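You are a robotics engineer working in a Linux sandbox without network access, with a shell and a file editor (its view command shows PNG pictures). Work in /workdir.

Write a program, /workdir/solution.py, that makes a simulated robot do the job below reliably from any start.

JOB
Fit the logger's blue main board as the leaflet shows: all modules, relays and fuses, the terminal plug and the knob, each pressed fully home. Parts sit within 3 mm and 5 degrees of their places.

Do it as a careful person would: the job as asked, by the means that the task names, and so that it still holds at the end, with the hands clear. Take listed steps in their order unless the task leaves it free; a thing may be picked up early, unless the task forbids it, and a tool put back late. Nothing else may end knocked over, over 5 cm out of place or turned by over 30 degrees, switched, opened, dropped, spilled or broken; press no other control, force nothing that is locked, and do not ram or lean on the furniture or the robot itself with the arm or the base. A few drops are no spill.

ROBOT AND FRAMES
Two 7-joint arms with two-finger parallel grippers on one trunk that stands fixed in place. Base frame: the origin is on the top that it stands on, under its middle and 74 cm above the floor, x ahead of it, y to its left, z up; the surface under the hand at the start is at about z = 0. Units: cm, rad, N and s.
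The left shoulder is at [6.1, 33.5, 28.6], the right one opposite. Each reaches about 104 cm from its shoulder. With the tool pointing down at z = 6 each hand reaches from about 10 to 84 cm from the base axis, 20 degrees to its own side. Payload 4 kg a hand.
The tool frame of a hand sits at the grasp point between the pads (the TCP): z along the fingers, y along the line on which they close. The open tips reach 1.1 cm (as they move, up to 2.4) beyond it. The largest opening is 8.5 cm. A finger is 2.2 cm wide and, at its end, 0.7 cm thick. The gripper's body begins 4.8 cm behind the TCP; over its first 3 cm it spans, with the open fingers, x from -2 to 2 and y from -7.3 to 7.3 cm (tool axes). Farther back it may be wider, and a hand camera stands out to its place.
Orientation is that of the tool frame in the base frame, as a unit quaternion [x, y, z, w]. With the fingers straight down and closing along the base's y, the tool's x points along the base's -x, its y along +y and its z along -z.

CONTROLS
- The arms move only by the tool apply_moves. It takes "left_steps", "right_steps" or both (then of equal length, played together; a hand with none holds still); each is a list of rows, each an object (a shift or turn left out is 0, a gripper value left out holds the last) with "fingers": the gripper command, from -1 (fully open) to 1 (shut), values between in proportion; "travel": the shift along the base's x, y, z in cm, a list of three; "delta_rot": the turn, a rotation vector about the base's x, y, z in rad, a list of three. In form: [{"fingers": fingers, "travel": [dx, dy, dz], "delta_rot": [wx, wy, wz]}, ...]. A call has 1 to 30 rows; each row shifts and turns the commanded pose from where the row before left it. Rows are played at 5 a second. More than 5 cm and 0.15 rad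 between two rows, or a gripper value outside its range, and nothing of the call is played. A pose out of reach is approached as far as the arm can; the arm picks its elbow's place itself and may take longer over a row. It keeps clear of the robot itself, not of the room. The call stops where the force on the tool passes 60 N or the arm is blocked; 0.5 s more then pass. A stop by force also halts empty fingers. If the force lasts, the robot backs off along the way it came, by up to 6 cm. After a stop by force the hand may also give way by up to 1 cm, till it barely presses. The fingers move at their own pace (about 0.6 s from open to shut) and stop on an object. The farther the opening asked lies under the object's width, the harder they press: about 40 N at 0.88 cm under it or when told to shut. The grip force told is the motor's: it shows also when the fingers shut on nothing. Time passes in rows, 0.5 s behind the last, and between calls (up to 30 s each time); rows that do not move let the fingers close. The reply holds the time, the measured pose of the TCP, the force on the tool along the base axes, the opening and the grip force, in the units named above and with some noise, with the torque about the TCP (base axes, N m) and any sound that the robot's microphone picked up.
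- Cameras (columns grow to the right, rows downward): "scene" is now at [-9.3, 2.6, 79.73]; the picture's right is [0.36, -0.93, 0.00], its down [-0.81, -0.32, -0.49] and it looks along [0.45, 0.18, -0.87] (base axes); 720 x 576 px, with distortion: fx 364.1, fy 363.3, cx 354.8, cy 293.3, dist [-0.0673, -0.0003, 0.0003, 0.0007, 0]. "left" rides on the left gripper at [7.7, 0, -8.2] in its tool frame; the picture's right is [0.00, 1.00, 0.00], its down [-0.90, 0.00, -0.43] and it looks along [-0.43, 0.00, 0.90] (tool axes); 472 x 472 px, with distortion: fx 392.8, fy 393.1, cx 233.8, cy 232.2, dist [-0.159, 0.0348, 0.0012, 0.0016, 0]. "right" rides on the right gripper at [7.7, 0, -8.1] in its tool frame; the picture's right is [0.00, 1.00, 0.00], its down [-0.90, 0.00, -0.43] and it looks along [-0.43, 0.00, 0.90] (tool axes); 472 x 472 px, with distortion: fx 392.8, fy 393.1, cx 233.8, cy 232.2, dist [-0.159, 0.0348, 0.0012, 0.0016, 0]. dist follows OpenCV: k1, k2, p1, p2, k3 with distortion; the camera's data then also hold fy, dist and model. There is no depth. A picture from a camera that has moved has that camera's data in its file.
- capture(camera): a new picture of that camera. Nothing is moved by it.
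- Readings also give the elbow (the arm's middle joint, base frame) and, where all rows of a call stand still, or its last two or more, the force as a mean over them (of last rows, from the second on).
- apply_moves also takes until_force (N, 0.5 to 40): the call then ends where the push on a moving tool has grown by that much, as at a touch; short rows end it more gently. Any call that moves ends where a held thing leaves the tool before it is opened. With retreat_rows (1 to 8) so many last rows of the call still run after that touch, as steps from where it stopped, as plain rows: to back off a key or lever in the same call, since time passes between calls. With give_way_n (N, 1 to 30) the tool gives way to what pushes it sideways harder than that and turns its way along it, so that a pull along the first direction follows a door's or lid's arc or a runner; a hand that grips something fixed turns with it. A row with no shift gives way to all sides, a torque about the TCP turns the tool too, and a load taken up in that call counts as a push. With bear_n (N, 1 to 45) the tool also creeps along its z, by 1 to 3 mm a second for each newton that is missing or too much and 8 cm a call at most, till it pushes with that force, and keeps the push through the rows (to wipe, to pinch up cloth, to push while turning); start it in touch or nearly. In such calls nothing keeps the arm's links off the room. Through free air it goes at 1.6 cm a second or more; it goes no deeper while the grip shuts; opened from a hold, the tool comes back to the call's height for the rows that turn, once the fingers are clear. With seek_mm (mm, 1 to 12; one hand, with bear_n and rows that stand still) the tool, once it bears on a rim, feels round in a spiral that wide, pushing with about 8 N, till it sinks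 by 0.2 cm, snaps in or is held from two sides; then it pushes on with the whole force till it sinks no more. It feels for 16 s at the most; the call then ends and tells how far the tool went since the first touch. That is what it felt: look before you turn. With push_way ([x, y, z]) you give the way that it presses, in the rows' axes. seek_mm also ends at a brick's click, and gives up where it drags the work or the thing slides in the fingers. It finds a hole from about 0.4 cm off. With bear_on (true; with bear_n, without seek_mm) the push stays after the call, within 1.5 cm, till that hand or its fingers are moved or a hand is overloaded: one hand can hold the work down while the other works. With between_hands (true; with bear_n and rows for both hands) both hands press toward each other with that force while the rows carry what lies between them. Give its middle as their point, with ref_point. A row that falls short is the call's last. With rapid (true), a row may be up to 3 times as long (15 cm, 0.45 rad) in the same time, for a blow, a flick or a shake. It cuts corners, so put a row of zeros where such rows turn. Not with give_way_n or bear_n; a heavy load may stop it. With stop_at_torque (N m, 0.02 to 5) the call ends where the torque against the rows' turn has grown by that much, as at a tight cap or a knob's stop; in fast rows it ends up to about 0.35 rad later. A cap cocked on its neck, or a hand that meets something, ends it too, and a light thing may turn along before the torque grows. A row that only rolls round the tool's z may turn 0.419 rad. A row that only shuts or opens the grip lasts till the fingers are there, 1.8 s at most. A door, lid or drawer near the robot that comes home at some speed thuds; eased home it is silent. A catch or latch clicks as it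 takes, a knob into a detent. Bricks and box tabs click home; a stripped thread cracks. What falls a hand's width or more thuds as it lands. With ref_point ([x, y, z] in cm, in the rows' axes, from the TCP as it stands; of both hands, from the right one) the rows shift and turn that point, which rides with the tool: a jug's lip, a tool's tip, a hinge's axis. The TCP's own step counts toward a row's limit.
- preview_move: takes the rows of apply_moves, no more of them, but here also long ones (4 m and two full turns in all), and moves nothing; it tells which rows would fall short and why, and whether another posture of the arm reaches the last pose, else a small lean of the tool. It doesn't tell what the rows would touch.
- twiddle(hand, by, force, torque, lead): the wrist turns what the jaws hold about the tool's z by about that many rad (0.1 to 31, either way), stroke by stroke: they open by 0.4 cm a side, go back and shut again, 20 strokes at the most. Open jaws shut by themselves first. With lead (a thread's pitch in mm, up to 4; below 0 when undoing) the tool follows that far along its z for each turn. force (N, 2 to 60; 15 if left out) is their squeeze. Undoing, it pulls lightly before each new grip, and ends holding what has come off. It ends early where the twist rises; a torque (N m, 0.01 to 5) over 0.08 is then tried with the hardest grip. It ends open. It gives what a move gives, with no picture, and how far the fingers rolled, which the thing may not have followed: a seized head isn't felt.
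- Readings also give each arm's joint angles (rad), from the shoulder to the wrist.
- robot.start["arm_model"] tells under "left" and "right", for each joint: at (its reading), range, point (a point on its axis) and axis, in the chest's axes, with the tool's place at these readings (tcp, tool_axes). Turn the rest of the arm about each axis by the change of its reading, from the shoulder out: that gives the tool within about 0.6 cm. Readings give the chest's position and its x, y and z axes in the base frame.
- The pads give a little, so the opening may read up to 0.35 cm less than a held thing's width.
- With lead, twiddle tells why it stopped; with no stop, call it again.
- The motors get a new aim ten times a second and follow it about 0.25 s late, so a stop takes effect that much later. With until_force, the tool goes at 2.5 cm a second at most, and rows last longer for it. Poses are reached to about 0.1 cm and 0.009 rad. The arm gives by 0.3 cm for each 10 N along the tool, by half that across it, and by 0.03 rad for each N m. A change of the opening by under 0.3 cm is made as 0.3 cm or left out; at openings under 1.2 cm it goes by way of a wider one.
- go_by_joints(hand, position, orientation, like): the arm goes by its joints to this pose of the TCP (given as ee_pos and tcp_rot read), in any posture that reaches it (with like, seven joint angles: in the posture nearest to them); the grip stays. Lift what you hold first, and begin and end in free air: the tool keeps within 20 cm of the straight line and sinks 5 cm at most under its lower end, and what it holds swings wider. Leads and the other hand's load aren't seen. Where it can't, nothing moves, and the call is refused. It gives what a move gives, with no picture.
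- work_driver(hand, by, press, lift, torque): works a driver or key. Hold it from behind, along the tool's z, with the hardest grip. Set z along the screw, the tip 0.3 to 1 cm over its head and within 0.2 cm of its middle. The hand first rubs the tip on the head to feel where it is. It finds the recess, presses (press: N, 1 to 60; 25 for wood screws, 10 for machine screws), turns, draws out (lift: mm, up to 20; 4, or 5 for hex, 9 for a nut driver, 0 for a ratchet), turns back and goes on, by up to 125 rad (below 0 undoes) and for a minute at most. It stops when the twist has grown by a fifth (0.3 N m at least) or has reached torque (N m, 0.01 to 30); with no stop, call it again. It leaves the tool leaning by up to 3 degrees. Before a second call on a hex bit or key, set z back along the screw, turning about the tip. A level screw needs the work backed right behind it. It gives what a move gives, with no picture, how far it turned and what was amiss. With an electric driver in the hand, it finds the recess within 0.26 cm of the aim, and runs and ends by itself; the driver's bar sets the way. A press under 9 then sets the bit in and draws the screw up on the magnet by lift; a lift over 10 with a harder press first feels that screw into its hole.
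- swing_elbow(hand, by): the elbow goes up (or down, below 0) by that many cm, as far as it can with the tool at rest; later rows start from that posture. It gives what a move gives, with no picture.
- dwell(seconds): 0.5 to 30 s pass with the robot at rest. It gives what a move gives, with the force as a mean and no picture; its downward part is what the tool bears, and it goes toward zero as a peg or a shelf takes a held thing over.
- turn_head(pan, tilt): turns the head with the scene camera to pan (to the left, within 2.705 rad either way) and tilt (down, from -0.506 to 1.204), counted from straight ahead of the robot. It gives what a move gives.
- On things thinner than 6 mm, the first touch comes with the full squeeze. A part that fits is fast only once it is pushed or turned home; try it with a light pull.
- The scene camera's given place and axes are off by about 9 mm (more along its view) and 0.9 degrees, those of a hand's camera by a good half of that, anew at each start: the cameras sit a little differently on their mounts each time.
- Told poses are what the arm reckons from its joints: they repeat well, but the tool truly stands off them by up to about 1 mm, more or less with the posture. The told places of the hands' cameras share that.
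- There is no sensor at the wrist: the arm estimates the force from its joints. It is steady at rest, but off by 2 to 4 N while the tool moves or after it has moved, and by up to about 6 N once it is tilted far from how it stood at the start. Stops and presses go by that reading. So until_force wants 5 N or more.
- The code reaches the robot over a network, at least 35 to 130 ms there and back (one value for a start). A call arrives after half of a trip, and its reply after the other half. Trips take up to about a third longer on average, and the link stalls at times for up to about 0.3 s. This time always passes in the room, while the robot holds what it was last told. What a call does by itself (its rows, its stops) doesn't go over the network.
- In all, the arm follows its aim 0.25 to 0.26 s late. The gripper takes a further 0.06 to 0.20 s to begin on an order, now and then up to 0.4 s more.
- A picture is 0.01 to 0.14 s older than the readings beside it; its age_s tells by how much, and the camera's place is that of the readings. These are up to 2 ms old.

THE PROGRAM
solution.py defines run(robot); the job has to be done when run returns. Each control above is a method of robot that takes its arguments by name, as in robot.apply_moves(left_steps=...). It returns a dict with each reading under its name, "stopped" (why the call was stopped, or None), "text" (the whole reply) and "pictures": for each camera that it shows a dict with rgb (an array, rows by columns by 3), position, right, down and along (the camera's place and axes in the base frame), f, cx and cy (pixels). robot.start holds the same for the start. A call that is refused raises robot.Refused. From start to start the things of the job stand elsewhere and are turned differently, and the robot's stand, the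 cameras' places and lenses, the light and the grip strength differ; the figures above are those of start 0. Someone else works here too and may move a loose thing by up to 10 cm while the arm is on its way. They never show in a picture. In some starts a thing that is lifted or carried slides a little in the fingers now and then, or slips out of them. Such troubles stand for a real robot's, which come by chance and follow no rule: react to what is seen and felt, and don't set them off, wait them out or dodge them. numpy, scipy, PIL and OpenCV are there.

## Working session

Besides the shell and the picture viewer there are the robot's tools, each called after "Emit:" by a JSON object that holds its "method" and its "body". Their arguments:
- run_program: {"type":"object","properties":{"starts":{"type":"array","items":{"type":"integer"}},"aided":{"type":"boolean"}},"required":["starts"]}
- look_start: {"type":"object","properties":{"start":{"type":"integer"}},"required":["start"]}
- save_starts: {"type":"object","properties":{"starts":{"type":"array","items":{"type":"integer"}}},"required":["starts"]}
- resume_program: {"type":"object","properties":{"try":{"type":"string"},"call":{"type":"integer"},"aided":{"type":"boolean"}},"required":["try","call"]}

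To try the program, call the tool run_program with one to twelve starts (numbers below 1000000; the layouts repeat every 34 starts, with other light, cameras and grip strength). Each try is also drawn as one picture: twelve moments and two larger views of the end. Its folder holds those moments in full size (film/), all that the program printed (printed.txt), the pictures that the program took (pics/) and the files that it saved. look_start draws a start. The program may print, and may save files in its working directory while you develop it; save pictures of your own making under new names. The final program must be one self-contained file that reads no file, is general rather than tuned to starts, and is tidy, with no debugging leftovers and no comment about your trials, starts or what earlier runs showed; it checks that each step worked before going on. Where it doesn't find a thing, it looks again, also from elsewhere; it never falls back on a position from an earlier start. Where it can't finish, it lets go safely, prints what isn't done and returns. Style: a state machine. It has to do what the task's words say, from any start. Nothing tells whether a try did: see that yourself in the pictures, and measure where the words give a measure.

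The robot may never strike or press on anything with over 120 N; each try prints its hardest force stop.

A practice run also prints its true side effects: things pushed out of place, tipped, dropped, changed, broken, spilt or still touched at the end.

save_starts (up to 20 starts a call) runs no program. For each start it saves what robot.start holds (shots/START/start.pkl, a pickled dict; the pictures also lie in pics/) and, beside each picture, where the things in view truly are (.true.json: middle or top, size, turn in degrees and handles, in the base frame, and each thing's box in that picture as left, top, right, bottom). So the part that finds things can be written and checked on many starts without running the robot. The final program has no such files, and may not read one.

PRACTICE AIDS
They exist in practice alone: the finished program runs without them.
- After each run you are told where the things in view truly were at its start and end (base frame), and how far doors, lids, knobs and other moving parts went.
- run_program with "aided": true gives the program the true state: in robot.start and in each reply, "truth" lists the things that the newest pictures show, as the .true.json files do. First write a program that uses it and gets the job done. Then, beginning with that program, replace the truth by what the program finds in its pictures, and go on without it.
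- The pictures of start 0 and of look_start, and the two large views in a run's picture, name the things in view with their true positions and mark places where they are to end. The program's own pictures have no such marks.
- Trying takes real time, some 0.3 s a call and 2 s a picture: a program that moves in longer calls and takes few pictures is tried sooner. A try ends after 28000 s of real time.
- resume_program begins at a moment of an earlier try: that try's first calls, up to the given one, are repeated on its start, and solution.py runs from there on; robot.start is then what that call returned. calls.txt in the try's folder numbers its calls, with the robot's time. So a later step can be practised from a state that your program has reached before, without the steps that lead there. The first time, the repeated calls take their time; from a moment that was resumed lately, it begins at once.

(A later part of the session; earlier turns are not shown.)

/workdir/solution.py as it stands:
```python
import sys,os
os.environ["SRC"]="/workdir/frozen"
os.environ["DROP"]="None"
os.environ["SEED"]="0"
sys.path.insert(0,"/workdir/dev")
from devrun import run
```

```bash
cd /workdir; awk '/^\[verify\] step 6 #563/{f=1} /^\[next_step/{f=0} f' runs/034_start27/log.txt | cut -c1-200; grep -h -B14 -A4 "^\[press" runs/034_start2[69]/log.txt | grep -v "sight_b\|STOP" | cut -c1-130
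```

```text
[verify] step 6 #563 pic 561 t 1196 real 747 (robot 534)
   sight_board [ 0.09  0.01 -0.02 -0.27  0.   -0.06] sup 0.67 n 699
   height 6 0.43 0.12 g2.6 q0.47 s0.53 n66 sc0.50 | 0.43 g3.4 q0.67 s0.85 n115 sc0.76 | 0.43 g3.4 q0.67 s0.86 n116 sc0.76 pic 570
   sight_board [ 0.08  0.07 -0.   -0.32  0.04 -0.07] sup 0.67 n 344
   height 6 0.35 0.14 g2.9 q0.70 s0.52 n75 sc0.61 | 0.35 g3.3 q0.79 s0.73 n109 sc0.76 | 0.36 g3.3 q0.80 s0.68 n102 sc0.74 pic 574
  !! SETBACK in verify step 6 #574: the part is not home
[recover] step 6 #574 pic 574 t 1219 real 757 (robot 542)
[overlook] step 6 #574 pic 574 t 1219 real 757 (robot 542)
[find] step 6 #577 pic 577 t 1224 real 760 (robot 544)
[inspect] step 6 #577 pic 577 t 1224 real 760 (robot 544)
   sight_board [ 0.1   0.08  0.03 -0.23 -0.11 -0.01] sup 0.80 n 567
   sight_board [ 0.07  0.01 -0.05 -0.29  0.06 -0.09] sup 0.55 n 358
   measure red fuse (26.58 17.56 2.49 y80.2 t1.1) g10.5 q0.81 s0.79 n230 sc0.80 lead inf TRUE d[ 0.06  0.06 -0.16] y-100 t0 pic 584
   settle propped (26.58 17.56 2.49 y80.2 t1.1)  TRUE d[ 0.06  0.06 -0.16] y-100 t0
[plan] step 6 #584 pic 584 t 1238 real 768 (robot 549)
   plan right w0.44 1>0 board (26.58 17.56 2.11 y-101.9 t0.0) cost 2.2
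[approach] step 6 #585 pic 585 t 1238 real 771 (robot 550)
   confirm True (26.63 17.50 2.57 y81.8 t1.0)  TRUE d[ 0.11  0.01 -0.08] y-100 t0 pic 592
[pick] step 6 #595 pic 592 t 1261 real 779 (robot 557)
     #596 shut w 0.53 F [-3.5, 0.2, -0.2]
   gripped [-0. -0. -0. -0.  0.  0.] sup 0.44 n 4 marks 5 pic 597 TRUE d[-0.01  0.02 -0.09] y-99/81 t1/1
[carry] step 6 #598 pic 597 t 1263 real 781 (robot 560)
[watch] step 6 #602 pic 597 t 1275 real 789 (robot 567)
[line_up] step 6 #604 pic 597 t 1280 real 792 (robot 570)
   held [ 0.   -0.07  0.    0.03 -0.   -0.03] sup 0.50 n 2 pic 605 TRUE d[ 0.07  0.08 -0.04] y78/-102 t0/0
   sight_board [ 0.07 -0.05  0.01 -0.14  0.    0.29] sup 0.66 n 390
   sight_board [ 0.15 -0.04 -0.08 -0.13  0.16  0.24] sup 0.67 n 791
   watched [ 0.04 -0.    0.03 -0.   -0.3  -0.02] sup 1.00 n 28 pic 606 TRUE d[ 0.06  0.04 -0.07] y78/-102 t0/0
     #607 rel [ 0.04 -0.05  1.33 -0.3   0.17  0.02] F [0.0, -0.2, -0.2] w 0.53 10N
   held [ 0.    0.02  0.   -0.01 -0.    0.01] sup 1.00 n 4 pic 608 TRUE d[ 0.01  0.05 -0.09] y78/-102 t1/0
   sight_board [ 0.1  -0.08  0.06 -0.04  0.08  0.17] sup 0.66 n 262
   sight_board [ 0.16 -0.03 -0.08 -0.11  0.1   0.29] sup 0.64 n 674
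   watched [-0.08  0.    0.15  0.    0.74  0.02] sup 0.83 n 20 pic 609 TRUE d[ 0.02  0.13 -0.34] y78/-102 t1/1
     #610 rel [-0.   -0.    0.99  0.02  0.05  0.12] F [0.4, 0.3, -1.0] w 0.53 7N
[insert] step 6 #610 pic 609 t 1285 real 799 (robot 575)
     #611 heard snap
     #611 rel [-0.13 -0.02 -0.16 -0.16  0.19  0.12] F [-0.2, -3.4, 14.1] w 0.53 20N
     #612 rel [-0.13 -0.03 -0.16 -0.16  0.19  0.12] F [1.7, 1.7, 0.3] w 0.53 
[verify] step 6 #614 pic 609 t 1293 real 805 (robot 581)
   sight_board [ 0.09  0.    0.02 -0.48 -0.1   0.3 ] sup 0.60 n 396
   height 6 0.00 -0.00 g3.5 q0.43 s0.80 n98 sc0.62 | 0.00 g3.4 q0.43 s0.84 n102 sc0.63 | 0.51 g0.9 q0.10 s0.35 n53 sc0.23 pic 621
     #533 rel [ 0.03  0.02  0.2  -0.29  0.22  0.15] F [-0.9, 0.6, 2.3] w 1.84 20N
   held [-0.2   0.03  0.06  0.03 -8.35 -0.05] sup 0.97 n 61 pic 534 TRUE d[ 0.03  0.08 -0.23] y-102/-101 t1/8
   watched [ 0.19 -0.03 -0.08 -0.15  6.92  0.  ] sup 0.92 n 143 pic 535 TRUE d[-0.05  0.06 -0.04] y-102/-101 t1/1
     #536 rel [ 0.01  0.04  0.2  -0.04  0.05  0.22] F [-0.5, -1.4, 1.7] w 1.84 28N
   held [-0.19  0.02  0.07  0.1  -6.83 -0.2 ] sup 0.98 n 62 pic 537 TRUE d[ 0.05  0.06 -0.2 ] y-101/-101 t2/7
   watched [ 0.17 -0.03 -0.07 -0.08  6.72  0.01] sup 0.92 n 144 pic 538 TRUE d[-0.03  0.05 -0.03] y-101/-101 t2/0
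[verify] step 6 #540 pic 538 t 1140 real 692 (robot 506)
   height 6 0.19 0.19 g3.7 q0.47 s0.90 n117 sc0.68 | 0.19 g3.7 q0.47 s0.89 n116 sc0.68 | 0.67 g1.4 q0.16 s0.42 n66 sc0.29 pic 546
[press] step 6 #546 pic 546 t 1155 real 698 (robot 511)
     #549 shut w 0.00 F [0.2, 1.8, 0.6]
     #551 heard snap
[verify] step 6 #552 pic 546 t 1171 real 705 (robot 518)
--
     #624 rel [ 0.03  0.05  0.12 -0.3  -0.14 -0.14] F [-1.7, 0.3, 3.6] w 1.84 20N
   held [-0.19  0.    0.11  0.1  -0.96 -0.14] sup 0.92 n 65 pic 625 TRUE d[-0.1   0.08 -0.13] y-104/-102 t2/1
   watched [ 0.1   0.   -0.11  0.07 -0.33 -0.01] sup 0.74 n 110 pic 626 TRUE d[ 0.04  0.05 -0.12] y-104/-102 t2/1
     #627 rel [ 0.03  0.01  0.16 -0.66  0.26 -0.26] F [-1.9, 1.1, 2.2] w 1.84 28N
   held [ -0.01  -0.01  -0.04   0.3  -10.18  -0.42] sup 0.76 n 53 pic 628 TRUE d[-0.01  0.04 -0.13] y-103/-102 t2/11
   watched [-0.03  0.    0.09 -0.01  7.57  0.03] sup 0.75 n 107 pic 629 TRUE d[-0.09  0.05 -0.17] y-103/-102 t2/3
[verify] step 7 #631 pic 629 t 1328 real 807 (robot 594)
   height 7 0.19 0.17 g2.9 q0.37 s0.82 n103 sc0.60 | 0.19 g2.9 q0.38 s0.84 n106 sc0.61 | 0.65 g0.4 q0.05 s0.33 n51 sc0.19 pic 636
[press] step 7 #636 pic 636 t 1338 real 811 (robot 597)
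     #639 shut w 0.00 F [0.0, 0.1, 1.7]
     #641 heard snap
[verify] step 7 #642 pic 636 t 1352 real 819 (robot 605)
--
     #527 rel [-0.02  0.03  0.18 -0.24  0.12  0.33] F [-2.9, 0.5, -0.4] w 1.85 20N
   held [-0.   -0.05 -0.    0.15 -0.   -0.17] sup 0.76 n 51 pic 528 TRUE d[-0.04 -0.04 -0.04] y-90/-88 t2/1
   watched [-0.05  0.01  0.06  0.24  0.85 -0.21] sup 0.64 n 87 pic 529 TRUE d[-0.11 -0.06 -0.07] y-90/-87 t2/1
     #530 rel [-0.05 -0.02  0.18 -0.22  0.2   0.43] F [-1.1, 1.3, 0.0] w 1.85 28N
   held [-0.    0.04 -0.    0.11 -0.   -0.14] sup 0.82 n 49 pic 531 TRUE d[-0.11 -0.09 -0.07] y-89/-87 t1/1
   watched [-0.    0.01 -0.    0.27 -0.93 -0.2 ] sup 0.67 n 91 pic 532 TRUE d[-0.11 -0.1  -0.07] y-89/-87 t1/2
[verify] step 6 #534 pic 532 t 1171 real 692 (robot 492)
   height 6 0.16 0.16 g3.3 q0.96 s0.68 n95 sc0.82 | 0.16 g3.3 q0.97 s0.70 n98 sc0.83 | 0.47 g2.7 q0.81 s0.57 n80 sc0.69 pic 541
[press] step 6 #541 pic 541 t 1184 real 697 (robot 496)
     #544 shut w 0.00 F [-2.0, -0.7, -1.7]
     #546 heard snap
[verify] step 6 #547 pic 541 t 1202 real 706 (robot 505)
```

```bash
cd /workdir && ls && wc -l src/*.py && awk 'length>120 {print FILENAME": "FNR": "length}' src/*.py; cat dev/build.py
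```

```text
bak
dev
frozen
pics
runs
shots
solution.py
src
start0
viz
    22 src/00_head.py
   165 src/10_geometry.py
    94 src/15_model.py
   190 src/20_things.py
   195 src/30_vision.py
   324 src/35_search.py
   338 src/40_arm.py
    78 src/45_room.py
   293 src/50_world.py
   234 src/55_plan.py
   132 src/60_rig.py
   164 src/65_moves.py
   510 src/70_job.py
  2739 total
src/55_plan.py: 95: 121
import glob
parts=[open(f).read().rstrip('\n') for f in sorted(glob.glob('/workdir/src/*.py'))]
open('/workdir/solution.py','w').write(parts[0]+'\n\n'+'\n\n\n'.join(parts[1:])+'\n')
```

```bash
cd /workdir && cat src/70_job.py
```

```text
# ---------------------------------------------------------------------------- the job

PATIENCE = 14       # setbacks allowed for each step
CLOSE, FAR = 17.0, 30.0     # how far a hand camera stays from what it measures, and from what it looks for
CLEAR_LEAD = 1.0    # the lead over its double that tells which way round a part lies
FEELING, SEEKING, SEATING, PRESSING = 7.0, 9.0, 20.0, 34.0    # forces
SPOTS = [np.zeros(3), *(0.22 * level(k * np.pi / 3) for k in (0, 3, 1, 4, 2, 5))]     # round a socket's middle
ROUGH_BOARD = looseness(np.eye(4), (1.0, 1.0, 1.0), (0.03, 0.03, 0.1))
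FLAT_BOARD = looseness(np.eye(4), (3.0, 3.0, 0.02), (0.0005, 0.0005, 0.2))
KNOWN_BOARD = looseness(np.eye(4), (0.02, 0.02, 0.02), (0.0005, 0.0005, 0.0005))


class Job:
    """The state machine: each state does one stage of the job, checks it and returns the next state."""

    def __init__(self, robot):
        self.rig, self.world = Rig(robot), World()
        self.mover = Mover(self.rig, self.world)
        self.pan = robot.start["head pan, tilt"][0]
        self.step = self.part = self.move = self.trouble = None
        self.setbacks = self.moves = self.fumbles = self.misses = 0
        self.banned, self.duds, self.pressed, self.reviewed = set(), [], False, False

    def run(self):
        state = self.survey
        while state is not None:
            try:
                state = state()
            except Setback as setback:
                self.setbacks, self.trouble = self.setbacks + 1, setback
                state = self.after_setback(state)

    def after_setback(self, state):
        if isinstance(self.trouble, Dropped) and self.mover.hold:
            for reach, worth in ((5, 0.3), (12, 0.03), (22, 0.005)):
                self.world.hint(self.mover.held_place()[:3, 3], reach, worth)
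            self.mover.hold = None
        if self.setbacks > PATIENCE:
            return self.finish
        return state if self.step is None else self.recover

    @property
    def kind(self):
        return KINDS[STEPS[self.step][0]]

    # -------------------------------------------------------------- getting to know the table

    def scan(self):
        """Head pictures to both sides and, last, of the middle."""
        pictures = []
        for side in (-0.8, 0.8, 0.0):
            self.rig.turn_head(self.pan + side)
            pictures.append(self.rig.picture("scene"))
        return pictures

    def place_room(self, pictures):
        world = self.world
        world.table, world.leaflet = Table(pictures), None
        sighting = next(filter(None, map(world.place_board, pictures[::-1])), None)
        if sighting:
            world.place_leaflet(pictures[-1])
        world.walls = world.table.walls(world.leaflet)
        return sighting

    def survey(self):
        """Finds table, board and leaflet with the head camera and parks the arms."""
        sighting = self.place_room(self.scan())
        self.mover.choose_rests()
        self.mover.park(*HANDS, floor=UNSEEN_FLOOR)
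        if not sighting:
            raise Setback("the main board is not to be seen")
        self.pan = heading(self.world.board[:3, 3] - HEAD[:3])
        if not self.place_room(self.scan()) or self.world.leaflet is None:
            raise Setback("the main board or the leaflet is not to be seen")
        return self.calibrate

    def calibrate_hand(self, hand):
        rig, world, tried, pictures, fits = self.rig, self.world, [], [], []

        def novelty(cameras):
            turns = [np.einsum("nij,ij->n", cameras[:, :3, :3], picture.pose[:3, :3]) for picture in tried]
            return sum(4 * np.exp(trace - 3) for trace in turns)

        for _ in range(7):
            picture = self.mover.look(world.board[:3, 3] + 2.5 * EZ, 27, (0.55,) if pictures else (0, 0.3, 0.55),
                                      novelty, (hand,))
            tried.append(picture)
            view = Evidence(picture, world.seen(picture))
            sighting = search([view], BOARD_KIND, world.board[:3, 3] + DECK * EZ, ROUGH_BOARD, 0.7)
            if sighting.fit.support > 0.5:
                pictures.append(picture)
                fits.append(sighting.fit)
                rig.mounts[hand], world.board = calibrate(pictures, fits, flattened(sighting.place), FLAT_BOARD)
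            if len(fits) == 4:
                break
        misses = [difference(picture.told @ rig.mounts[hand] @ inverse(picture.pose) @ fit.place, world.board,
                             world.board[:3, 3])[:3] for picture, fit in zip(pictures, fits)]
        if len(fits) < 4 or np.abs(misses).max() > 0.3:
            raise Setback(f"the {hand} camera's pictures of the board do not agree")

    def calibrate(self):
        """Works out from pictures of the board how each camera sits on its mount."""
        rig, world = self.rig, self.world
        for hand in HANDS:
            self.calibrate_hand(hand)
        self.mover.park(*HANDS)
        pictures, board = self.scan(), world.board
        sighting = search([Evidence(pictures[-1], world.seen(pictures[-1]))], BOARD_KIND, board[:3, 3] + DECK * EZ,
                          ROUGH_BOARD)
        rig.mounts["scene"] = calibrate(pictures[-1:], [sighting.fit], board, KNOWN_BOARD)[0]
        for picture in pictures:
            picture.pose = picture.told @ rig.mounts["scene"]
        world.place_leaflet(pictures[-1], 0)
        world.table, world.leaflet_margin = Table(pictures), 1.5
        world.walls = world.table.walls(world.leaflet)
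        world.note_spots(pictures)
        return self.take_stock

    def look_at(self, spot):
        """Notes what lies round a spot of the table; returns the picture, unless no hand gets there."""
        try:
            picture = self.mover.look(spot + EZ, FAR, (0, 0.35, 0.7), lambda cameras: 3 * (1 + cameras[:, 2, 2]))
        except Unreachable:
            self.world.tick_off(spot)
            return None
        self.world.observe(picture)
        self.world.tick_off(spot, picture)
        return picture

    def take_stock(self):
        """Looks at all that stands out from the mat."""
        while self.world.missing() and (spot := self.world.best_spot(1.5)) is not None:
            self.look_at(spot)
        return self.next_step

    def review_room(self, picture):
        """Follows the board and the leaflet if they have been moved; tells whether the board shows in its old place."""
        world, before = self.world, self.world.board
        bare = picture.behind(*(thing.solid for thing in world.things()[1:]))
        fit = fit_pose([bare], BOARD, before, ON_TABLE, (3, 2, 2))
        shift = np.linalg.norm(difference(fit.place, before, before[:3, 3]) * (1, 1, 1, 0, 0, 10))
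        unmoved = fit.support > 0.45 and fit.count > 40 and shift < 0.4
        if not unmoved:
            sighting = world.place_board(picture)
            if sighting and (sighting.fit.support < 0.45 or sighting.fit.count < max(300, fit.count)):
                world.board = before
        world.place_leaflet(picture)
        return unmoved

    def overlook(self):
        """Parks the arms and notes with the head camera what has changed."""
        self.mover.park(*HANDS)
        picture = self.rig.picture("scene")
        self.review_room(picture)
        self.world.note_changes(picture)
        return self.find

    # -------------------------------------------------------------- one step of the leaflet

    def next_step(self):
        """Takes up the first step that isn't done."""
        self.step = next((step for step in range(len(STEPS)) if step not in self.world.fitted), None)
        self.setbacks = self.moves = self.fumbles = self.misses = 0
        self.banned, self.duds, self.world.changes = set(), [], []
        return self.final_check if self.step is None else self.overlook

    def look_round(self, least, anywhere):
        """Looks at one spot after another until it sees the part, or something that may be the part."""
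        world, kind = self.world, self.kind
        while not world.of_kind(kind) and (spot := world.best_spot(least)) is not None:
            picture = self.look_at(spot)
            if picture is not None and not world.of_kind(kind):
                points = [point for point in world.suspects(picture, kind, anywhere)
                          if all(np.linalg.norm(point - dud) > 2.5 for dud in self.duds)]
                world.loose += [Thing(kind, kind.model.placed(np.eye(3), point), "unclear") for point in points[:1]]

    def find(self):
        """Searches the likely spots, then what the head camera shows anew, then the rest of the table."""
        world = self.world
        for least, anywhere in ((0.6, False), (0.6, True), (0.15, True)):
            self.look_round(least, anywhere)
            if world.of_kind(self.kind):
                self.part = min(world.of_kind(self.kind), key=lambda part: (not part.checked, part.where != "table"))
                return self.inspect
            self.mover.park(*HANDS)
            world.note_spots(self.scan())
            world.hint(world.board[:3, 3], 10, 0.01)
            for thing in world.loose:
                world.hint(thing.middle, 3, 0.03)
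        self.duds = []
        raise Setback("it is nowhere to be seen")

    def inspect(self):
        """Measures the part in close pictures until it is clear how it lies and which way round."""
        world, part, pictures = self.world, self.part, []

        def rate(cameras):
            cost = sameness(pictures, part.middle)(cameras)
            if part.kind.double is None or part.lead > CLEAR_LEAD:
                return cost
            telling = np.repeat([telling_apart(part.kind, part.place, eye) for eye in cameras[::8, :3, 3]], 8)
            return cost + 3 * (1 - telling / telling.max())

        def look(*arguments):
            pictures.append(self.mover.look(part.middle, *arguments, without=part))
            if world.on_board(part.middle):
                world.register(pictures[-1])

        look(CLOSE + 3, (0, 0.3, 0.6), lambda cameras: 3 + 3 * cameras[:, 2, 2])
        world.observe(pictures[0], None if part.where == "table" else part)
        if part not in world.loose:
            raise Setback("it is no longer where it was")
        for _ in range(3):
            look(CLOSE, (0.5, 0.8, 1.1), rate)
            sighting, lead = world.measure(part, pictures)
            if sighting.score < LIKELY or lead > CLEAR_LEAD:
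                break
        if sighting.score < LIKELY:
            self.duds.append(part.middle)
            world.forget(part)
            world.hint(part.middle, 11, 0.02)
            world.observe(pictures[-1])
            raise Setback("it can't be made out")
        part.place, part.lead = sighting.place, min(lead, 2 * CLEAR_LEAD)
        world.settle(part, self.step, pictures)
        return self.press if part.where == "board" else self.plan

    def plan(self):
        """Chooses the next move of the part."""
        world, part = self.world, self.part
        self.review_room(self.rig.picture("scene"))
        self.move, self.moves, start = None, self.moves + 1, Station(part.place, part.where)
        if self.moves > 2 * PATIENCE:
            raise Setback("it does not come to lie so that it can be fitted")
        if self.fumbles % 3 < 2:
            self.move = self.mover.planner(part.kind, part, banned=self.banned).plan(start, world.goals(self.step))
        if self.move is None:
            rough = list(rough_clasps(part.kind.model, part.place))
            self.move = self.mover.planner(part.kind, part, rough=rough).tumble(start)
        self.fumbles += 1
        if self.move is None:
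            self.banned = set()
            raise Setback("there is no way to take it")
        return self.approach

    def standoff(self, station, grip):
        """The tool pose from which the hand has a free way to the part at a station."""
        tool = self.mover.planner(self.kind, self.part).passage(self.move.hand, station, grip, self.move.width, SLACK)
        if tool is None:
            raise Setback("there is no room for the fingers")
        return tool

    def approach(self):
        """Checks from above that the part is still there, and brings the open fingers down round it."""
        rig, world, part, move, hand = self.rig, self.world, self.part, self.move, self.move.hand
        rig.open(hand, move.width + GAPE)
        self.mover.travel(hand, move.postures[0])
        picture = rig.picture(hand)
        self.banned.add(move.key)
        if not world.confirm(part, picture):
            raise Setback("it doesn't show where it was measured")
        world.observe(picture, part)
        rig.glide(hand, self.standoff(Station(part.place, part.where), move.grip))
        if rig.sink(hand, raised(part.place @ move.grip, -part.bite), 10) > 0.3:
            raise Setback("the fingers met something on their way to the part")
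        return self.pick

    def pick(self):
        """Grips the part, notes how it looks in the fingers and lifts it."""
        rig, world, part, move, hand = self.rig, self.world, self.part, self.move, self.move.hand
        rig.open(hand, 0)
        tool = rig.tool(hand)
        expected = tool @ pinched(inverse(tool) @ raised(part.place, part.bite), move.grip)
        fit, model = fit_gripped(world.masked(rig.picture(hand), part), self.kind.model, tool, expected)
        as_planned = -0.4 < rig.width(hand) - move.width < 0.25 and fit.support > 0.35
        if not (as_planned or move.rough and rig.width(hand) > 0.15):
            rig.open(hand, move.width + GAPE)
            raise Setback("the fingers did not close on the part as planned")
        self.mover.hold = Hold(hand, part, rig.width(hand), inverse(tool) @ fit.place, model)
        world.forget(part)
        if rig.rise(hand, STANDOFF):
            raise Setback("the part would not lift")
        self.banned.discard(move.key)
        self.fumbles = 0
        return self.carry

    def measure_hold(self):
        """Follows the part in the fingers; returns the hand's picture and whether the part shows in it."""
        hold = self.mover.hold
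        self.mover.check_hold()
        picture, tool = self.rig.picture(hold.hand), self.rig.tool(hold.hand)
        fit = fit_held(self.world.masked(picture), hold.model, tool, tool @ hold.offset)
        if fit.support > 0.4:
            hold.offset = inverse(tool) @ fit.place
        return picture, fit.support > 0.4

    def without_part(self, picture, margin):
        return picture.behind(self.kind.model.solid.grown(margin).moved(self.mover.held_place()))

    def carry(self):
        """Takes the part to above its next station."""
        self.mover.travel(self.move.hand, self.move.postures[1])
        return self.watch if self.move.end.where == "board" else self.set_down

    def watch(self):
        """Brings the free hand's camera to the side of the socket, if there is room for it."""
        with suppress(Unreachable):
            self.mover.watch(self.move.end.place)
        return self.line_up

    def let_go(self, station):
        """Opens the fingers and draws the hand back; the part is then at the station."""
        rig, mover, hand = self.rig, self.mover, self.move.hand
        place, grip = mover.held_place(), inverse(mover.hold.offset)
        clear = mover.planner(self.kind).passage(hand, Station(place, station.where), grip, self.move.width, SLACK)
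        self.part = Thing(self.kind, station.place, station.where, True, mover.hold.part.lead)
        self.world.loose.append(self.part)
        mover.hold, self.pressed = None, False
        rig.open(hand, self.move.width + GAPE)
        rig.glide(hand, raised(rig.aims[hand], STANDOFF) if clear is None else clear, 1.0)

    def set_down(self):
        """Lowers the part till it touches the table."""
        rig, mover, world, move, hand = self.rig, self.mover, self.world, self.move, self.move.hand
        world.observe(self.without_part(self.measure_hold()[0], 0.6))
        grip, hover = inverse(mover.hold.offset), Station(raised(move.end.place, 0.3))
        self.standoff(hover, grip)
        if rig.sink(hand, hover.place @ grip, 8) < 0.15:
            rig.rise(hand, -0.8, 0.06, until_force=5)
        rig.ease_off(hand)
        if mover.shape(hand, 0).moved(rig.tool(hand)).bottom() > 0.9:
            world.note_obstacle(mover.held_place()[:3, 3])
            raise Setback("something is under the part")
        self.let_go(move.end)
        return self.inspect

    def sight_socket(self):
        """Measures the held part and its socket in the same pictures; tells whether the board shows in them."""
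        rig, world, end, hold = self.rig, self.world, self.move.end, self.mover.hold
        own, held = self.measure_hold()
        boards = [world.sight_board(self.without_part(own, 0.1))]
        if boards[0] is not None:
            end.place = boards[0] @ end.socket
        if not self.mover.is_parked(OTHER[hold.hand]):
            side, tool = rig.picture(OTHER[hold.hand]), rig.tool(hold.hand)
            boards.append(world.sight_board(self.without_part(side, 0.5)))
            if boards[1] is not None:
                side.pose = end.place @ inverse(boards[1] @ end.socket) @ side.pose
                fit = fit_watched([world.masked(own), world.masked(side)], self.kind.model, hold.model, tool,
                                  tool @ hold.offset)
                if fit.support > 0.55:
                    held, hold.offset = True, inverse(tool) @ fit.place
        if not held:
            raise Setback("the part is not in the fingers as it should be")
        self.standoff(end, inverse(hold.offset))
        return any(board is not None for board in boards)

    def steer(self, depth, aside=(0, 0, 0), step=0.8, **options):
        """Sends the held part to a depth below the rim of its socket."""
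        place = raised(self.move.end.place @ pose(place=aside), self.kind.lead - depth)
        return self.rig.glide(self.move.hand, place @ inverse(self.mover.hold.offset), step, **options)

    def in_socket(self):
        """Where the held part is: across its socket, and below the rim."""
        x, y, z = (inverse(self.move.end.place) @ self.mover.held_place())[:3, 3]
        return np.array([x, y, 0.0]), self.kind.lead - z

    def line_up(self):
        """Brings the part over its socket and measures both again from there."""
        if self.in_socket()[1] > -2:
            self.rig.rise(self.move.hand, self.in_socket()[1] + 1.2)
        if not self.sight_socket() and not self.review_room(self.rig.picture("scene")):
            raise Setback("the board doesn't show where it was")
        if self.steer(-0.8, until_force=10):
            raise Setback("something is in the way over the socket")
        self.sight_socket()
        self.steer(-0.35, until_force=FEELING)
        self.rig.snapped = False
        return self.insert

    def push(self, aside):
        """Pushes the held part down at a spot of its socket; tells whether it has gone in."""
        rig, lead = self.rig, self.kind.lead
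        for force in (SEATING, 1.4 * SEATING):
            self.steer(lead + force * GIVE, aside, 0.1, until_force=force)
            if rig.snapped:
                return True
            if self.in_socket()[1] > 0.3 * lead:
                self.sight_socket()
            aside, depth = self.in_socket()
            if depth > lead + 0.3:
                raise Setback("the part has passed by its socket")
            if depth < 0.3 * lead or np.linalg.norm(aside) > 0.35:
                return False
        return True

    def feel(self):
        """Feels round for the socket from where the held part has stalled, and pushes on from there."""
        self.rig.seek(self.move.hand, SEEKING)
        return self.push(self.in_socket()[0])

    def insert(self):
        """Pushes the part into its socket; after a miss it lines up anew and also tries the spots round the middle."""
        end, again = self.move.end, self.misses % 2
        for index, aside in enumerate(SPOTS if again else SPOTS[:1]):
            if index:
                self.rig.rise(self.move.hand, self.in_socket()[1] + 0.3)
                self.steer(-0.3, aside)
            if self.push(aside) or (not index and self.feel()):
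                self.rig.ease_off(self.move.hand)
                self.let_go(end)
                return self.verify
        self.misses += 1
        if not again:
            return self.line_up
        self.banned.add(self.move.key)
        self.mover.hold.part.lead = -CLEAR_LEAD * (self.misses % 4 == 0)
        raise Setback("the part does not go into its socket")

    def press(self):
        """Pushes the part home from above with the shut fingers."""
        rig, model = self.rig, self.kind.model
        top = self.world.seat(self.step) @ pose(place=(self.kind.clasps[0].frame[0, 3], 0, model.high[2]))
        tools = [(3 * abs(lean) + (quarter % 2 == 0), top @ pose(turn(EZ * quarter * np.pi / 2) @ turn(EY * lean)
                                                                @ FINGERS_DOWN) @ pose(place=-EZ * tip_reach(0)))
                 for quarter in range(4) for lean in (0, -0.3, 0.3)]
        hand = self.mover.reach([(cost, hand, raised(tool, 4)) for cost, tool in tools for hand in HANDS],
                                0, self.part, 0.1, 3.6)
        rig.snapped, self.pressed = False, True
        rig.rise(hand, -3.0, until_force=10)
        rig.rise(hand, -1.3 - PRESSING * GIVE, 0.1, until_force=PRESSING)
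        rig.rise(hand, 5.0)
        return self.verify

    def verify(self):
        """Measures how the part sits on the board; it is home once it is down and has snapped or been pressed."""
        world, pictures, middle = self.world, [], carry(self.world.seat(self.step), self.kind.model.middle)
        while len(pictures) < 2:
            picture = self.mover.look(middle, CLOSE, (0.75, 0.95), sameness(pictures, middle), without=self.part)
            pictures.append(picture)
            if not world.register(picture):
                continue
            height = world.height_over_seat(self.step, picture, self.part)
            if height is not None and height < 0.2 and (self.rig.snapped or self.pressed):
                world.forget(self.part)
                world.fitted.add(self.step)
                return self.next_step
            if height is not None and height < self.kind.lead - 0.25 and not self.pressed:
                return self.press
        raise Setback("the part is not home")

    # -------------------------------------------------------------- setbacks and the end

    def back_off(self):
        """Raises each hand that is low over the table."""
        for hand in HANDS:
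            tool = self.rig.tool(hand)
            height = self.mover.shape(hand, 0).moved(tool).bottom()
            if height < 7:
                self.rig.glide(hand, raised(tool, 7.5 - height), 1.0)

    def recover(self):
        """Gets clear, lays down a part that is still held and starts the step anew."""
        mover, hold = self.mover, self.mover.hold
        self.back_off()
        if hold is None:
            return self.overlook
        self.review_room(self.rig.picture("scene"))
        mover.check_hold()
        self.move = mover.planner(self.kind).set_aside(hold.hand, mover.held_place(), inverse(hold.offset), hold.width)
        if self.move is None:
            raise Setback("there is no place to lay the part down")
        return self.carry

    def final_check(self):
        """Looks over the whole board from two sides and presses again what doesn't show as home."""
        world, pictures = self.world, []
        doubtful, middle = set(world.fitted), world.board[:3, 3] + 3 * EZ
        while doubtful and len(pictures) < 4 and not self.reviewed:
            picture = self.mover.look(middle, 22, (0.55, 0.75), sameness(pictures, middle))
            pictures.append(picture)
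            world.register(picture)
            heights = {step: world.height_over_seat(step, picture) for step in doubtful}
            doubtful = {step for step, height in heights.items() if height is None or height > 0.22}
        if self.reviewed or not doubtful:
            return self.finish
        self.reviewed = True
        world.fitted -= doubtful
        world.loose += [Thing(KINDS[STEPS[step][0]], world.seat(step), "board", True, CLEAR_LEAD) for step in doubtful]
        return self.next_step

    def finish(self):
        """Lets go, takes the hands away and tells what is left undone."""
        rig, mover = self.rig, self.mover
        try:
            if mover.hold:
                hand = mover.hold.hand
                rig.sink(hand, raised(rig.tool(hand), -mover.shape(hand, 0).moved(rig.tool(hand)).bottom()), FEELING)
                mover.hold = None
                rig.open(hand, min(rig.width(hand) + GAPE, FULL_OPENING))
            self.back_off()
            mover.park(*HANDS)
        except Setback as setback:
            print(f"The arms could not be parked: {setback}.")
        undone = [name for step, (name, _, _) in enumerate(STEPS) if step not in self.world.fitted]
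        print(f"Not fitted: {', '.join(undone)} ({self.trouble})." if undone else "All parts are fitted.")


def run(robot):
    Job(robot).run()
```

```bash
cd /workdir && cat src/55_plan.py && cat src/00_head.py
```

```text
# ---------------------------------------------------------------------------- planning grips and transfers

GAPE = 1.0          # how much wider than a part the fingers open
STANDOFF = 5.5      # the hand comes and goes straight from this far above a part
STEEPEST = 1.15     # the farthest that the tool leans from straight down
HANDLING = 2.0      # the cost of setting a part down on the way
EASY = 3.0          # a move that costs less isn't worth improving
SLACK = 0.2         # by so much a measured place may eat into the room that was planned round the hand
CAMERA_LINE = unit(np.array([-7.7, 0, 9.5]))
FINGERS_DOWN = turn(EY * np.pi)
RELEASES = [turn(EX * roll) @ turn(EY * lean) @ FINGERS_DOWN
            for roll in (0, -0.3, 0.3, -0.6, 0.6) for lean in np.linspace(-1.35, 1.35, 19)]


@dataclass
class Move:
    """One arm takes a part to a station; grip is the tool's pose in the part's frame."""
    hand: str
    grip: np.ndarray
    width: float
    postures: tuple
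    end: Station
    cost: float
    key: tuple = None
    rough: bool = False


def approaches(clasps, count):
    """So many ways to come at each clasp: for each way its clasp, and the tool pose with the tips at its middle."""
    held, tools = [], []
    for clasp_, angle, side in itertools.product(clasps, np.arange(count) * 2 * np.pi / count, (1, -1)):
        along = level(angle)
        rotation = np.array([np.cross(side * EZ, along), side * EZ, along]).T
        held.append(clasp_)
        tools.append(clasp_.frame @ pose(rotation, -along * tip_reach(clasp_.width)))
    return held, np.array(tools)


class Planner:
    """Chooses arm, grip and stations for one part; spaces hold everything but that part."""

    def __init__(self, kind, spaces, postures, table, banned=(), rough=()):
        self.kind, self.spaces, self.now, self.table, self.banned = kind, spaces, postures, table, banned
        self.boxes = next(iter(spaces.values())).boxes
        self.clasps, self.tools = approaches([*kind.clasps, *rough], 36 if rough else 72)
        self.awkward, self.reach = lru_cache(None)(self._awkward), lru_cache(None)(self._reach)

    def _awkward(self, station):
        """The cost of each approach at a station (inf where the hand can't be there)."""
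        tools = station.place @ self.tools
        lean, roll = np.arccos(np.clip(-tools[:, 2, 2], -1, 1)), np.abs(tools[:, 2, 1])
        cost = 0.9 * lean ** 2 + 0.4 * lean + 3 * roll + 0.5 * np.array([clasp_.dislike for clasp_ in self.clasps])
        if station.where == "board":
            cost += 0.8 * lean + 0.5 * np.abs(np.arccos(np.clip(-tools[:, 2, :3] @ CAMERA_LINE, -1, 1)) - 0.7)
        cost[(lean > STEEPEST) | (roll > 0.65)] = np.inf
        open_ = np.nonzero(np.isfinite(cost))[0]
        if len(open_):
            gaps = self.boxes.near(station.place[:3, 3], 25).clearance(tools[open_], body_boxes(3.0), 1.5)
            cost[open_] += np.where(gaps > -0.4, 0.25 * (1.5 - gaps), np.inf)
        return cost

    def _reach(self, station, index, hand):
        """Postures above a station from which an arm can make an approach, with their strain."""
        tool, space = station.place @ self.tools[index], self.spaces[hand]
        if space.hand_gap(tool, body_boxes(3.0))[0] < -0.4:
            return np.empty((0, 7)), np.empty(0)
        return space.postures([raised(tool, STANDOFF), tool], hand_boxes(3.0, 0.3))

    def pads(self, index, stations):
        """Slides the pads over a clasp as far as the surroundings allow: the best grip and its cost."""
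        clasp_, tool, margin = self.clasps[index], self.tools[index], self.kind.margin
        middle = clasp_.frame[:3, 3]
        around = Boxes.join([self.kind.model.solid.grown(-0.04)]
                            + [self.boxes.moved(inverse(station.place)).near(middle, 7) for station in stations])
        fingers = finger_boxes(clasp_.width + 2 * margin, clasp_.width + GAPE).grown(margin)
        steps = np.linspace(-0.96, 0.96, 25)
        face = carry(clasp_.frame, np.array(list(itertools.product(steps, steps, [0]))) * clasp_.half)
        across, along = ((face - middle) @ tool[:3, :3])[:, [0, 2]].T
        shifts = np.linspace(-1.2, 1.2, 17)

        def grips(depths):
            out = np.tile(tool, (len(shifts), 1, 1))
            out[:, :3, 3] += np.outer(shifts, tool[:3, 0]) + np.outer(depths, tool[:3, 2])
            return out

        clear, blocked = np.full(len(shifts), along.min()), np.full(len(shifts), min(along.max(), 2.6 + along.min()))
        for _ in range(7):
            depths = (clear + blocked) / 2
            free = around.clearance(grips(depths), fingers, 0.01) > 0
            clear, blocked = np.where(free, depths, clear), np.where(free, blocked, depths)
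        covered = (np.abs(across - shifts[:, None]) < 1.1) & (along < clear[:, None])
        area = covered.mean(1) * 4 * clasp_.half[0] * clasp_.half[1]
        centres = covered @ face / np.maximum(covered.sum(1), 1)[:, None]
        off_axis = np.abs((centres * (1, 1, 0)) @ np.cross(EZ, tool[:3, 1]))
        spans = np.min([covered.reshape(-1, 25, 25).any(2 - axis).mean(1) * 2 * clasp_.half[axis] for axis in (0, 1)], 0)
        cost = 0.6 / np.sqrt(area + 1e-6) + 0.6 * off_axis + 0.1 * np.abs(shifts) + 25 * np.maximum(0.28 - spans, 0)
        best = cost.argmin()
        return (grips(clear)[best], cost[best]) if area[best] > 0.06 else (None, np.inf)

    def passage(self, hand, station, grip, width, slack=0.0):
        """The standoff from which the open hand has a straight way to a grip: above it, else aslant; or None."""
        tool, shape = station.place @ grip, hand_boxes(width, 0.3 - slack, 0.02 - slack, width + GAPE)
        own, jaws = self.kind.model.solid.moved(station.place), hand_boxes(width + GAPE, -0.05 - slack)
        sideways = unit(np.cross(tool[:3, 1], EZ))
        slants = [np.cross(sideways, tool[:3, 1]) + sideways * slope for slope in (0, 0.4, -0.4, 0.9, -0.9, 1.6, -1.6)]
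        heights = (0, 0.3, 0.7, 1.2, 2, 3.5, STANDOFF)
        for way in [EZ] if station.where == "board" else [EZ, *slants]:
            tools = np.array([pose(place=way / way[2] * height) @ tool for height in heights])
            if own.clearance(tools[1:], jaws).min() > 0 and self.spaces[hand].hand_gap(tools, shape).min() > 0:
                return tools[-1]
        return None

    def transfer(self, start, end, limit=np.inf):
        """The cheapest move between two stations that costs less than the limit, or None."""
        best, costs = None, self.awkward(start) + self.awkward(end) + end.cost
        for index in np.argsort(costs)[:90]:
            if costs[index] + 1.2 >= limit or (best and costs[index] > costs.min() + 1.5 + 0.2 * best.cost):
                break
            grip, width = None, self.clasps[index].width
            for hand in self.spaces:
                if (hand, index) in self.banned or not all(len(self.reach(s, index, hand)[0]) for s in (start, end)):
                    continue
                (first, first_strain), (last, last_strain) = (self.reach(s, index, hand) for s in (start, end))
                first_cost = first_strain + 0.4 * effort(first, self.now[hand])
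                pairs = first_cost[:, None] + effort(first[:, None], last) + last_strain
                if costs[index] + pairs.min() + 0.2 >= limit:
                    continue
                if grip is None:
                    grip, grip_cost = self.pads(index, (start, end))
                if grip is None:
                    break
                cost = costs[index] + pairs.min() + grip_cost
                if cost < limit and all(self.passage(hand, s, grip, width) is not None for s in (start, end)):
                    a, b = np.unravel_index(pairs.argmin(), pairs.shape)
                    best, limit = Move(hand, grip, width, (first[a], last[b]), end, cost, (hand, index)), cost
        return best

    def cheapest(self, start, ends, limit=np.inf):
        best = None
        for end in ends:
            if not best or best.cost > EASY:
                best = self.transfer(start, end, best.cost if best else limit) or best
        return best

    def free_spots(self, start, goal, count):
        """Roomy points of the table, not far off the way between two points, with their costs."""
        spots = CELLS[::2, ::2][self.table.inset(CELLS[::2, ::2]) > 12]
        room = self.boxes[1:].distance(spots + 0.3 * EZ).min(1) - self.kind.model.radius
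        tall = next(iter(self.spaces.values())).large.distance(spots + 5 * EZ).min(1)
        bases = np.array([np.linalg.norm((spots - space.chain.shoulder)[:, :2], axis=1)
                          for space in self.spaces.values()])
        cost = (0.012 * (np.linalg.norm(spots - start, axis=1) + np.linalg.norm(spots - goal, axis=1))
                + 0.15 * np.maximum(7 - room, 0) + 0.04 * np.maximum(18 - tall, 0)
                + 0.015 * np.maximum(np.abs(bases - 48) - 12, 0).sum(0) + 0.05 * np.maximum(22 - bases.min(0), 0)
                + 0.05 * np.maximum(22 - np.linalg.norm(spots, axis=1), 0))
        cost[(room < 3) | (bases.min(0) < 13) | (np.linalg.norm(spots, axis=1) < 14)] = np.inf
        cost -= cost.min()
        for _ in range(count):
            best = cost.argmin()
            if np.isfinite(cost[best]):
                yield spots[best], cost[best]
                cost = np.where(np.linalg.norm(spots - spots[best], axis=1) < 11, np.inf, cost)

    def detour(self, start, goals, limit):
        """The first of two moves by way of the table, where the part is set upright, or else as it lies now."""
        best, sides = None, [up for up in self.kind.sides if up[2] > 0.99]
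        sides += [up for up in [self.kind.nearest_side(start.place[2, :3])] if abs(up[2]) < 0.4]
        spots = list(self.free_spots(start.place[:3, 3], goals[0].place[:3, 3], 6 if limit == np.inf else 2))
        for up, (spot, cost) in itertools.product(sides, spots):
            places = [self.kind.model.laid(turn(EZ * yaw) @ lifting(up), *spot[:2]) for yaw in EIGHTHS]
            stations = [Station(place, "table", cost + 1 - up[2]) for place in places]
            firsts = [self.transfer(start, station, limit - HANDLING - 2) for station in stations]
            for first in sorted(filter(None, firsts), key=lambda move: move.cost)[:4]:
                second = self.cheapest(first.end, goals, limit - HANDLING - first.cost)
                if second:
                    best, limit = first, first.cost + HANDLING + second.cost
            if best:
                break
        return best

    def plan(self, start, goals):
        """The next move toward one of the goals: straight there, or by way of the table; else None."""
        best = self.cheapest(start, goals)
        if best and best.cost < 2 * HANDLING + 3:
            return best
        return self.detour(start, goals, best.cost if best else np.inf) or best

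    def releases(self, grip, width):
        """Ways to let a held part go on the table, the best first: cost, the part's rotation, its height to fall."""
        model, shape = self.kind.model, hand_boxes(width, 0.4, 0.03, width + GAPE)
        rotations = np.array([*map(lifting, self.kind.all_sides), *(tool @ grip[:3, :3].T for tool in RELEASES)])
        places = np.array([pose(rotation) for rotation in rotations])
        tools, ups = places @ grip, rotations[:, 2]
        falls = np.maximum(model.solid.bottoms(places) - shape.bottoms(tools), 0)
        landings = self.kind.landing(unit(ups[:, None] + 0.1 * CORNERS[[0, 3, 5, 6]]).reshape(-1, 3)).reshape(-1, 4, 3)
        tilts, topples = np.arccos(landings[..., 2].clip(-1, 1)), np.linalg.norm(landings - ups[:, None], axis=2)
        costs = (4 * tilts + 2 * topples).mean(1) + falls + 0.5 * falls ** 2
        costs += 1 + tools[:, 2, 2] + np.abs(tools[:, 2, 1])
        costs[tools[:, 2, 2] > -0.2] = np.inf
        return [(costs[k], rotations[k], falls[k]) for k in np.argsort(costs)[:12]]

    def set_aside(self, hand, place, grip, width, firsts=None):
        """A move that takes a gripped part to the open table and leaves it as near to upright as it can; or None."""
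        firsts = np.array([self.now[hand]]) if firsts is None else firsts
        spots = list(self.free_spots(place[:3, 3], place[:3, 3], 5))
        for (_, rotation, fall), (spot, _) in itertools.product(self.releases(grip, width), spots):
            moves = []
            for yaw in EIGHTHS:
                station = Station(self.kind.model.laid(turn(EZ * yaw) @ rotation, *spot[:2], fall))
                tool = station.place @ grip
                lasts, strain = self.spaces[hand].postures([raised(tool, STANDOFF), tool], hand_boxes(3.0, 0.3))
                if len(lasts) and self.passage(hand, station, grip, width, SLACK / 2) is not None:
                    pairs = 1.7 * effort(firsts[:, None], lasts) + strain
                    a, b = np.unravel_index(pairs.argmin(), pairs.shape)
                    moves.append(Move(hand, grip, width, (firsts[a], lasts[b]), station, pairs.min()))
            if moves:
                return min(moves, key=lambda move: move.cost + RANDOM.random())
        return None

    def tumble(self, start):
        """A move that takes the part by any grip and sets it aside; chance keeps it from being the same each time."""
        costs, options = self.awkward(start), []
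        for index in np.nonzero(np.isfinite(costs))[0]:
            grip, cost = self.pads(index, (start,))
            if grip is not None:
                release = self.releases(grip, self.clasps[index].width)[0][0]
                options.append((0.5 * costs[index] + cost + release + RANDOM.random(), index, grip))
        for (_, index, grip), hand in itertools.product(sorted(options), RANDOM.permutation(HANDS).tolist()):
            clasp_, (firsts, strain) = self.clasps[index], self.reach(start, index, hand)
            if len(firsts) and self.passage(hand, start, grip, clasp_.width) is not None:
                move = self.set_aside(hand, start.place, grip, clasp_.width, firsts[strain < strain.min() + 0.7])
                if move:
                    return replace(move, rough=clasp_.rough)
        return None
"""Fits the logger's main board in the order of its leaflet.

The head camera finds the table, the leaflet, the board and the loose parts. The hand
cameras are calibrated on the board and then measure each part on the table, in the
fingers and in its socket, by fitting box models to the edges in the picture. A planner
with its own kinematics picks arm, grip and route, and sets a part down in between where
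it has to be turned upright or passed to the other arm. A state machine (Job) drives it.

Lengths are in cm, angles in rad; poses are 4 x 4 matrices in the base frame.
"""
import copy
import itertools
from contextlib import suppress
from dataclasses import dataclass, replace
from functools import lru_cache

import cv2
import numpy as np
from numpy.lib.stride_tricks import sliding_window_view
from scipy.ndimage import distance_transform_edt
from scipy.spatial import ConvexHull
from scipy.spatial.transform import Rotation
```

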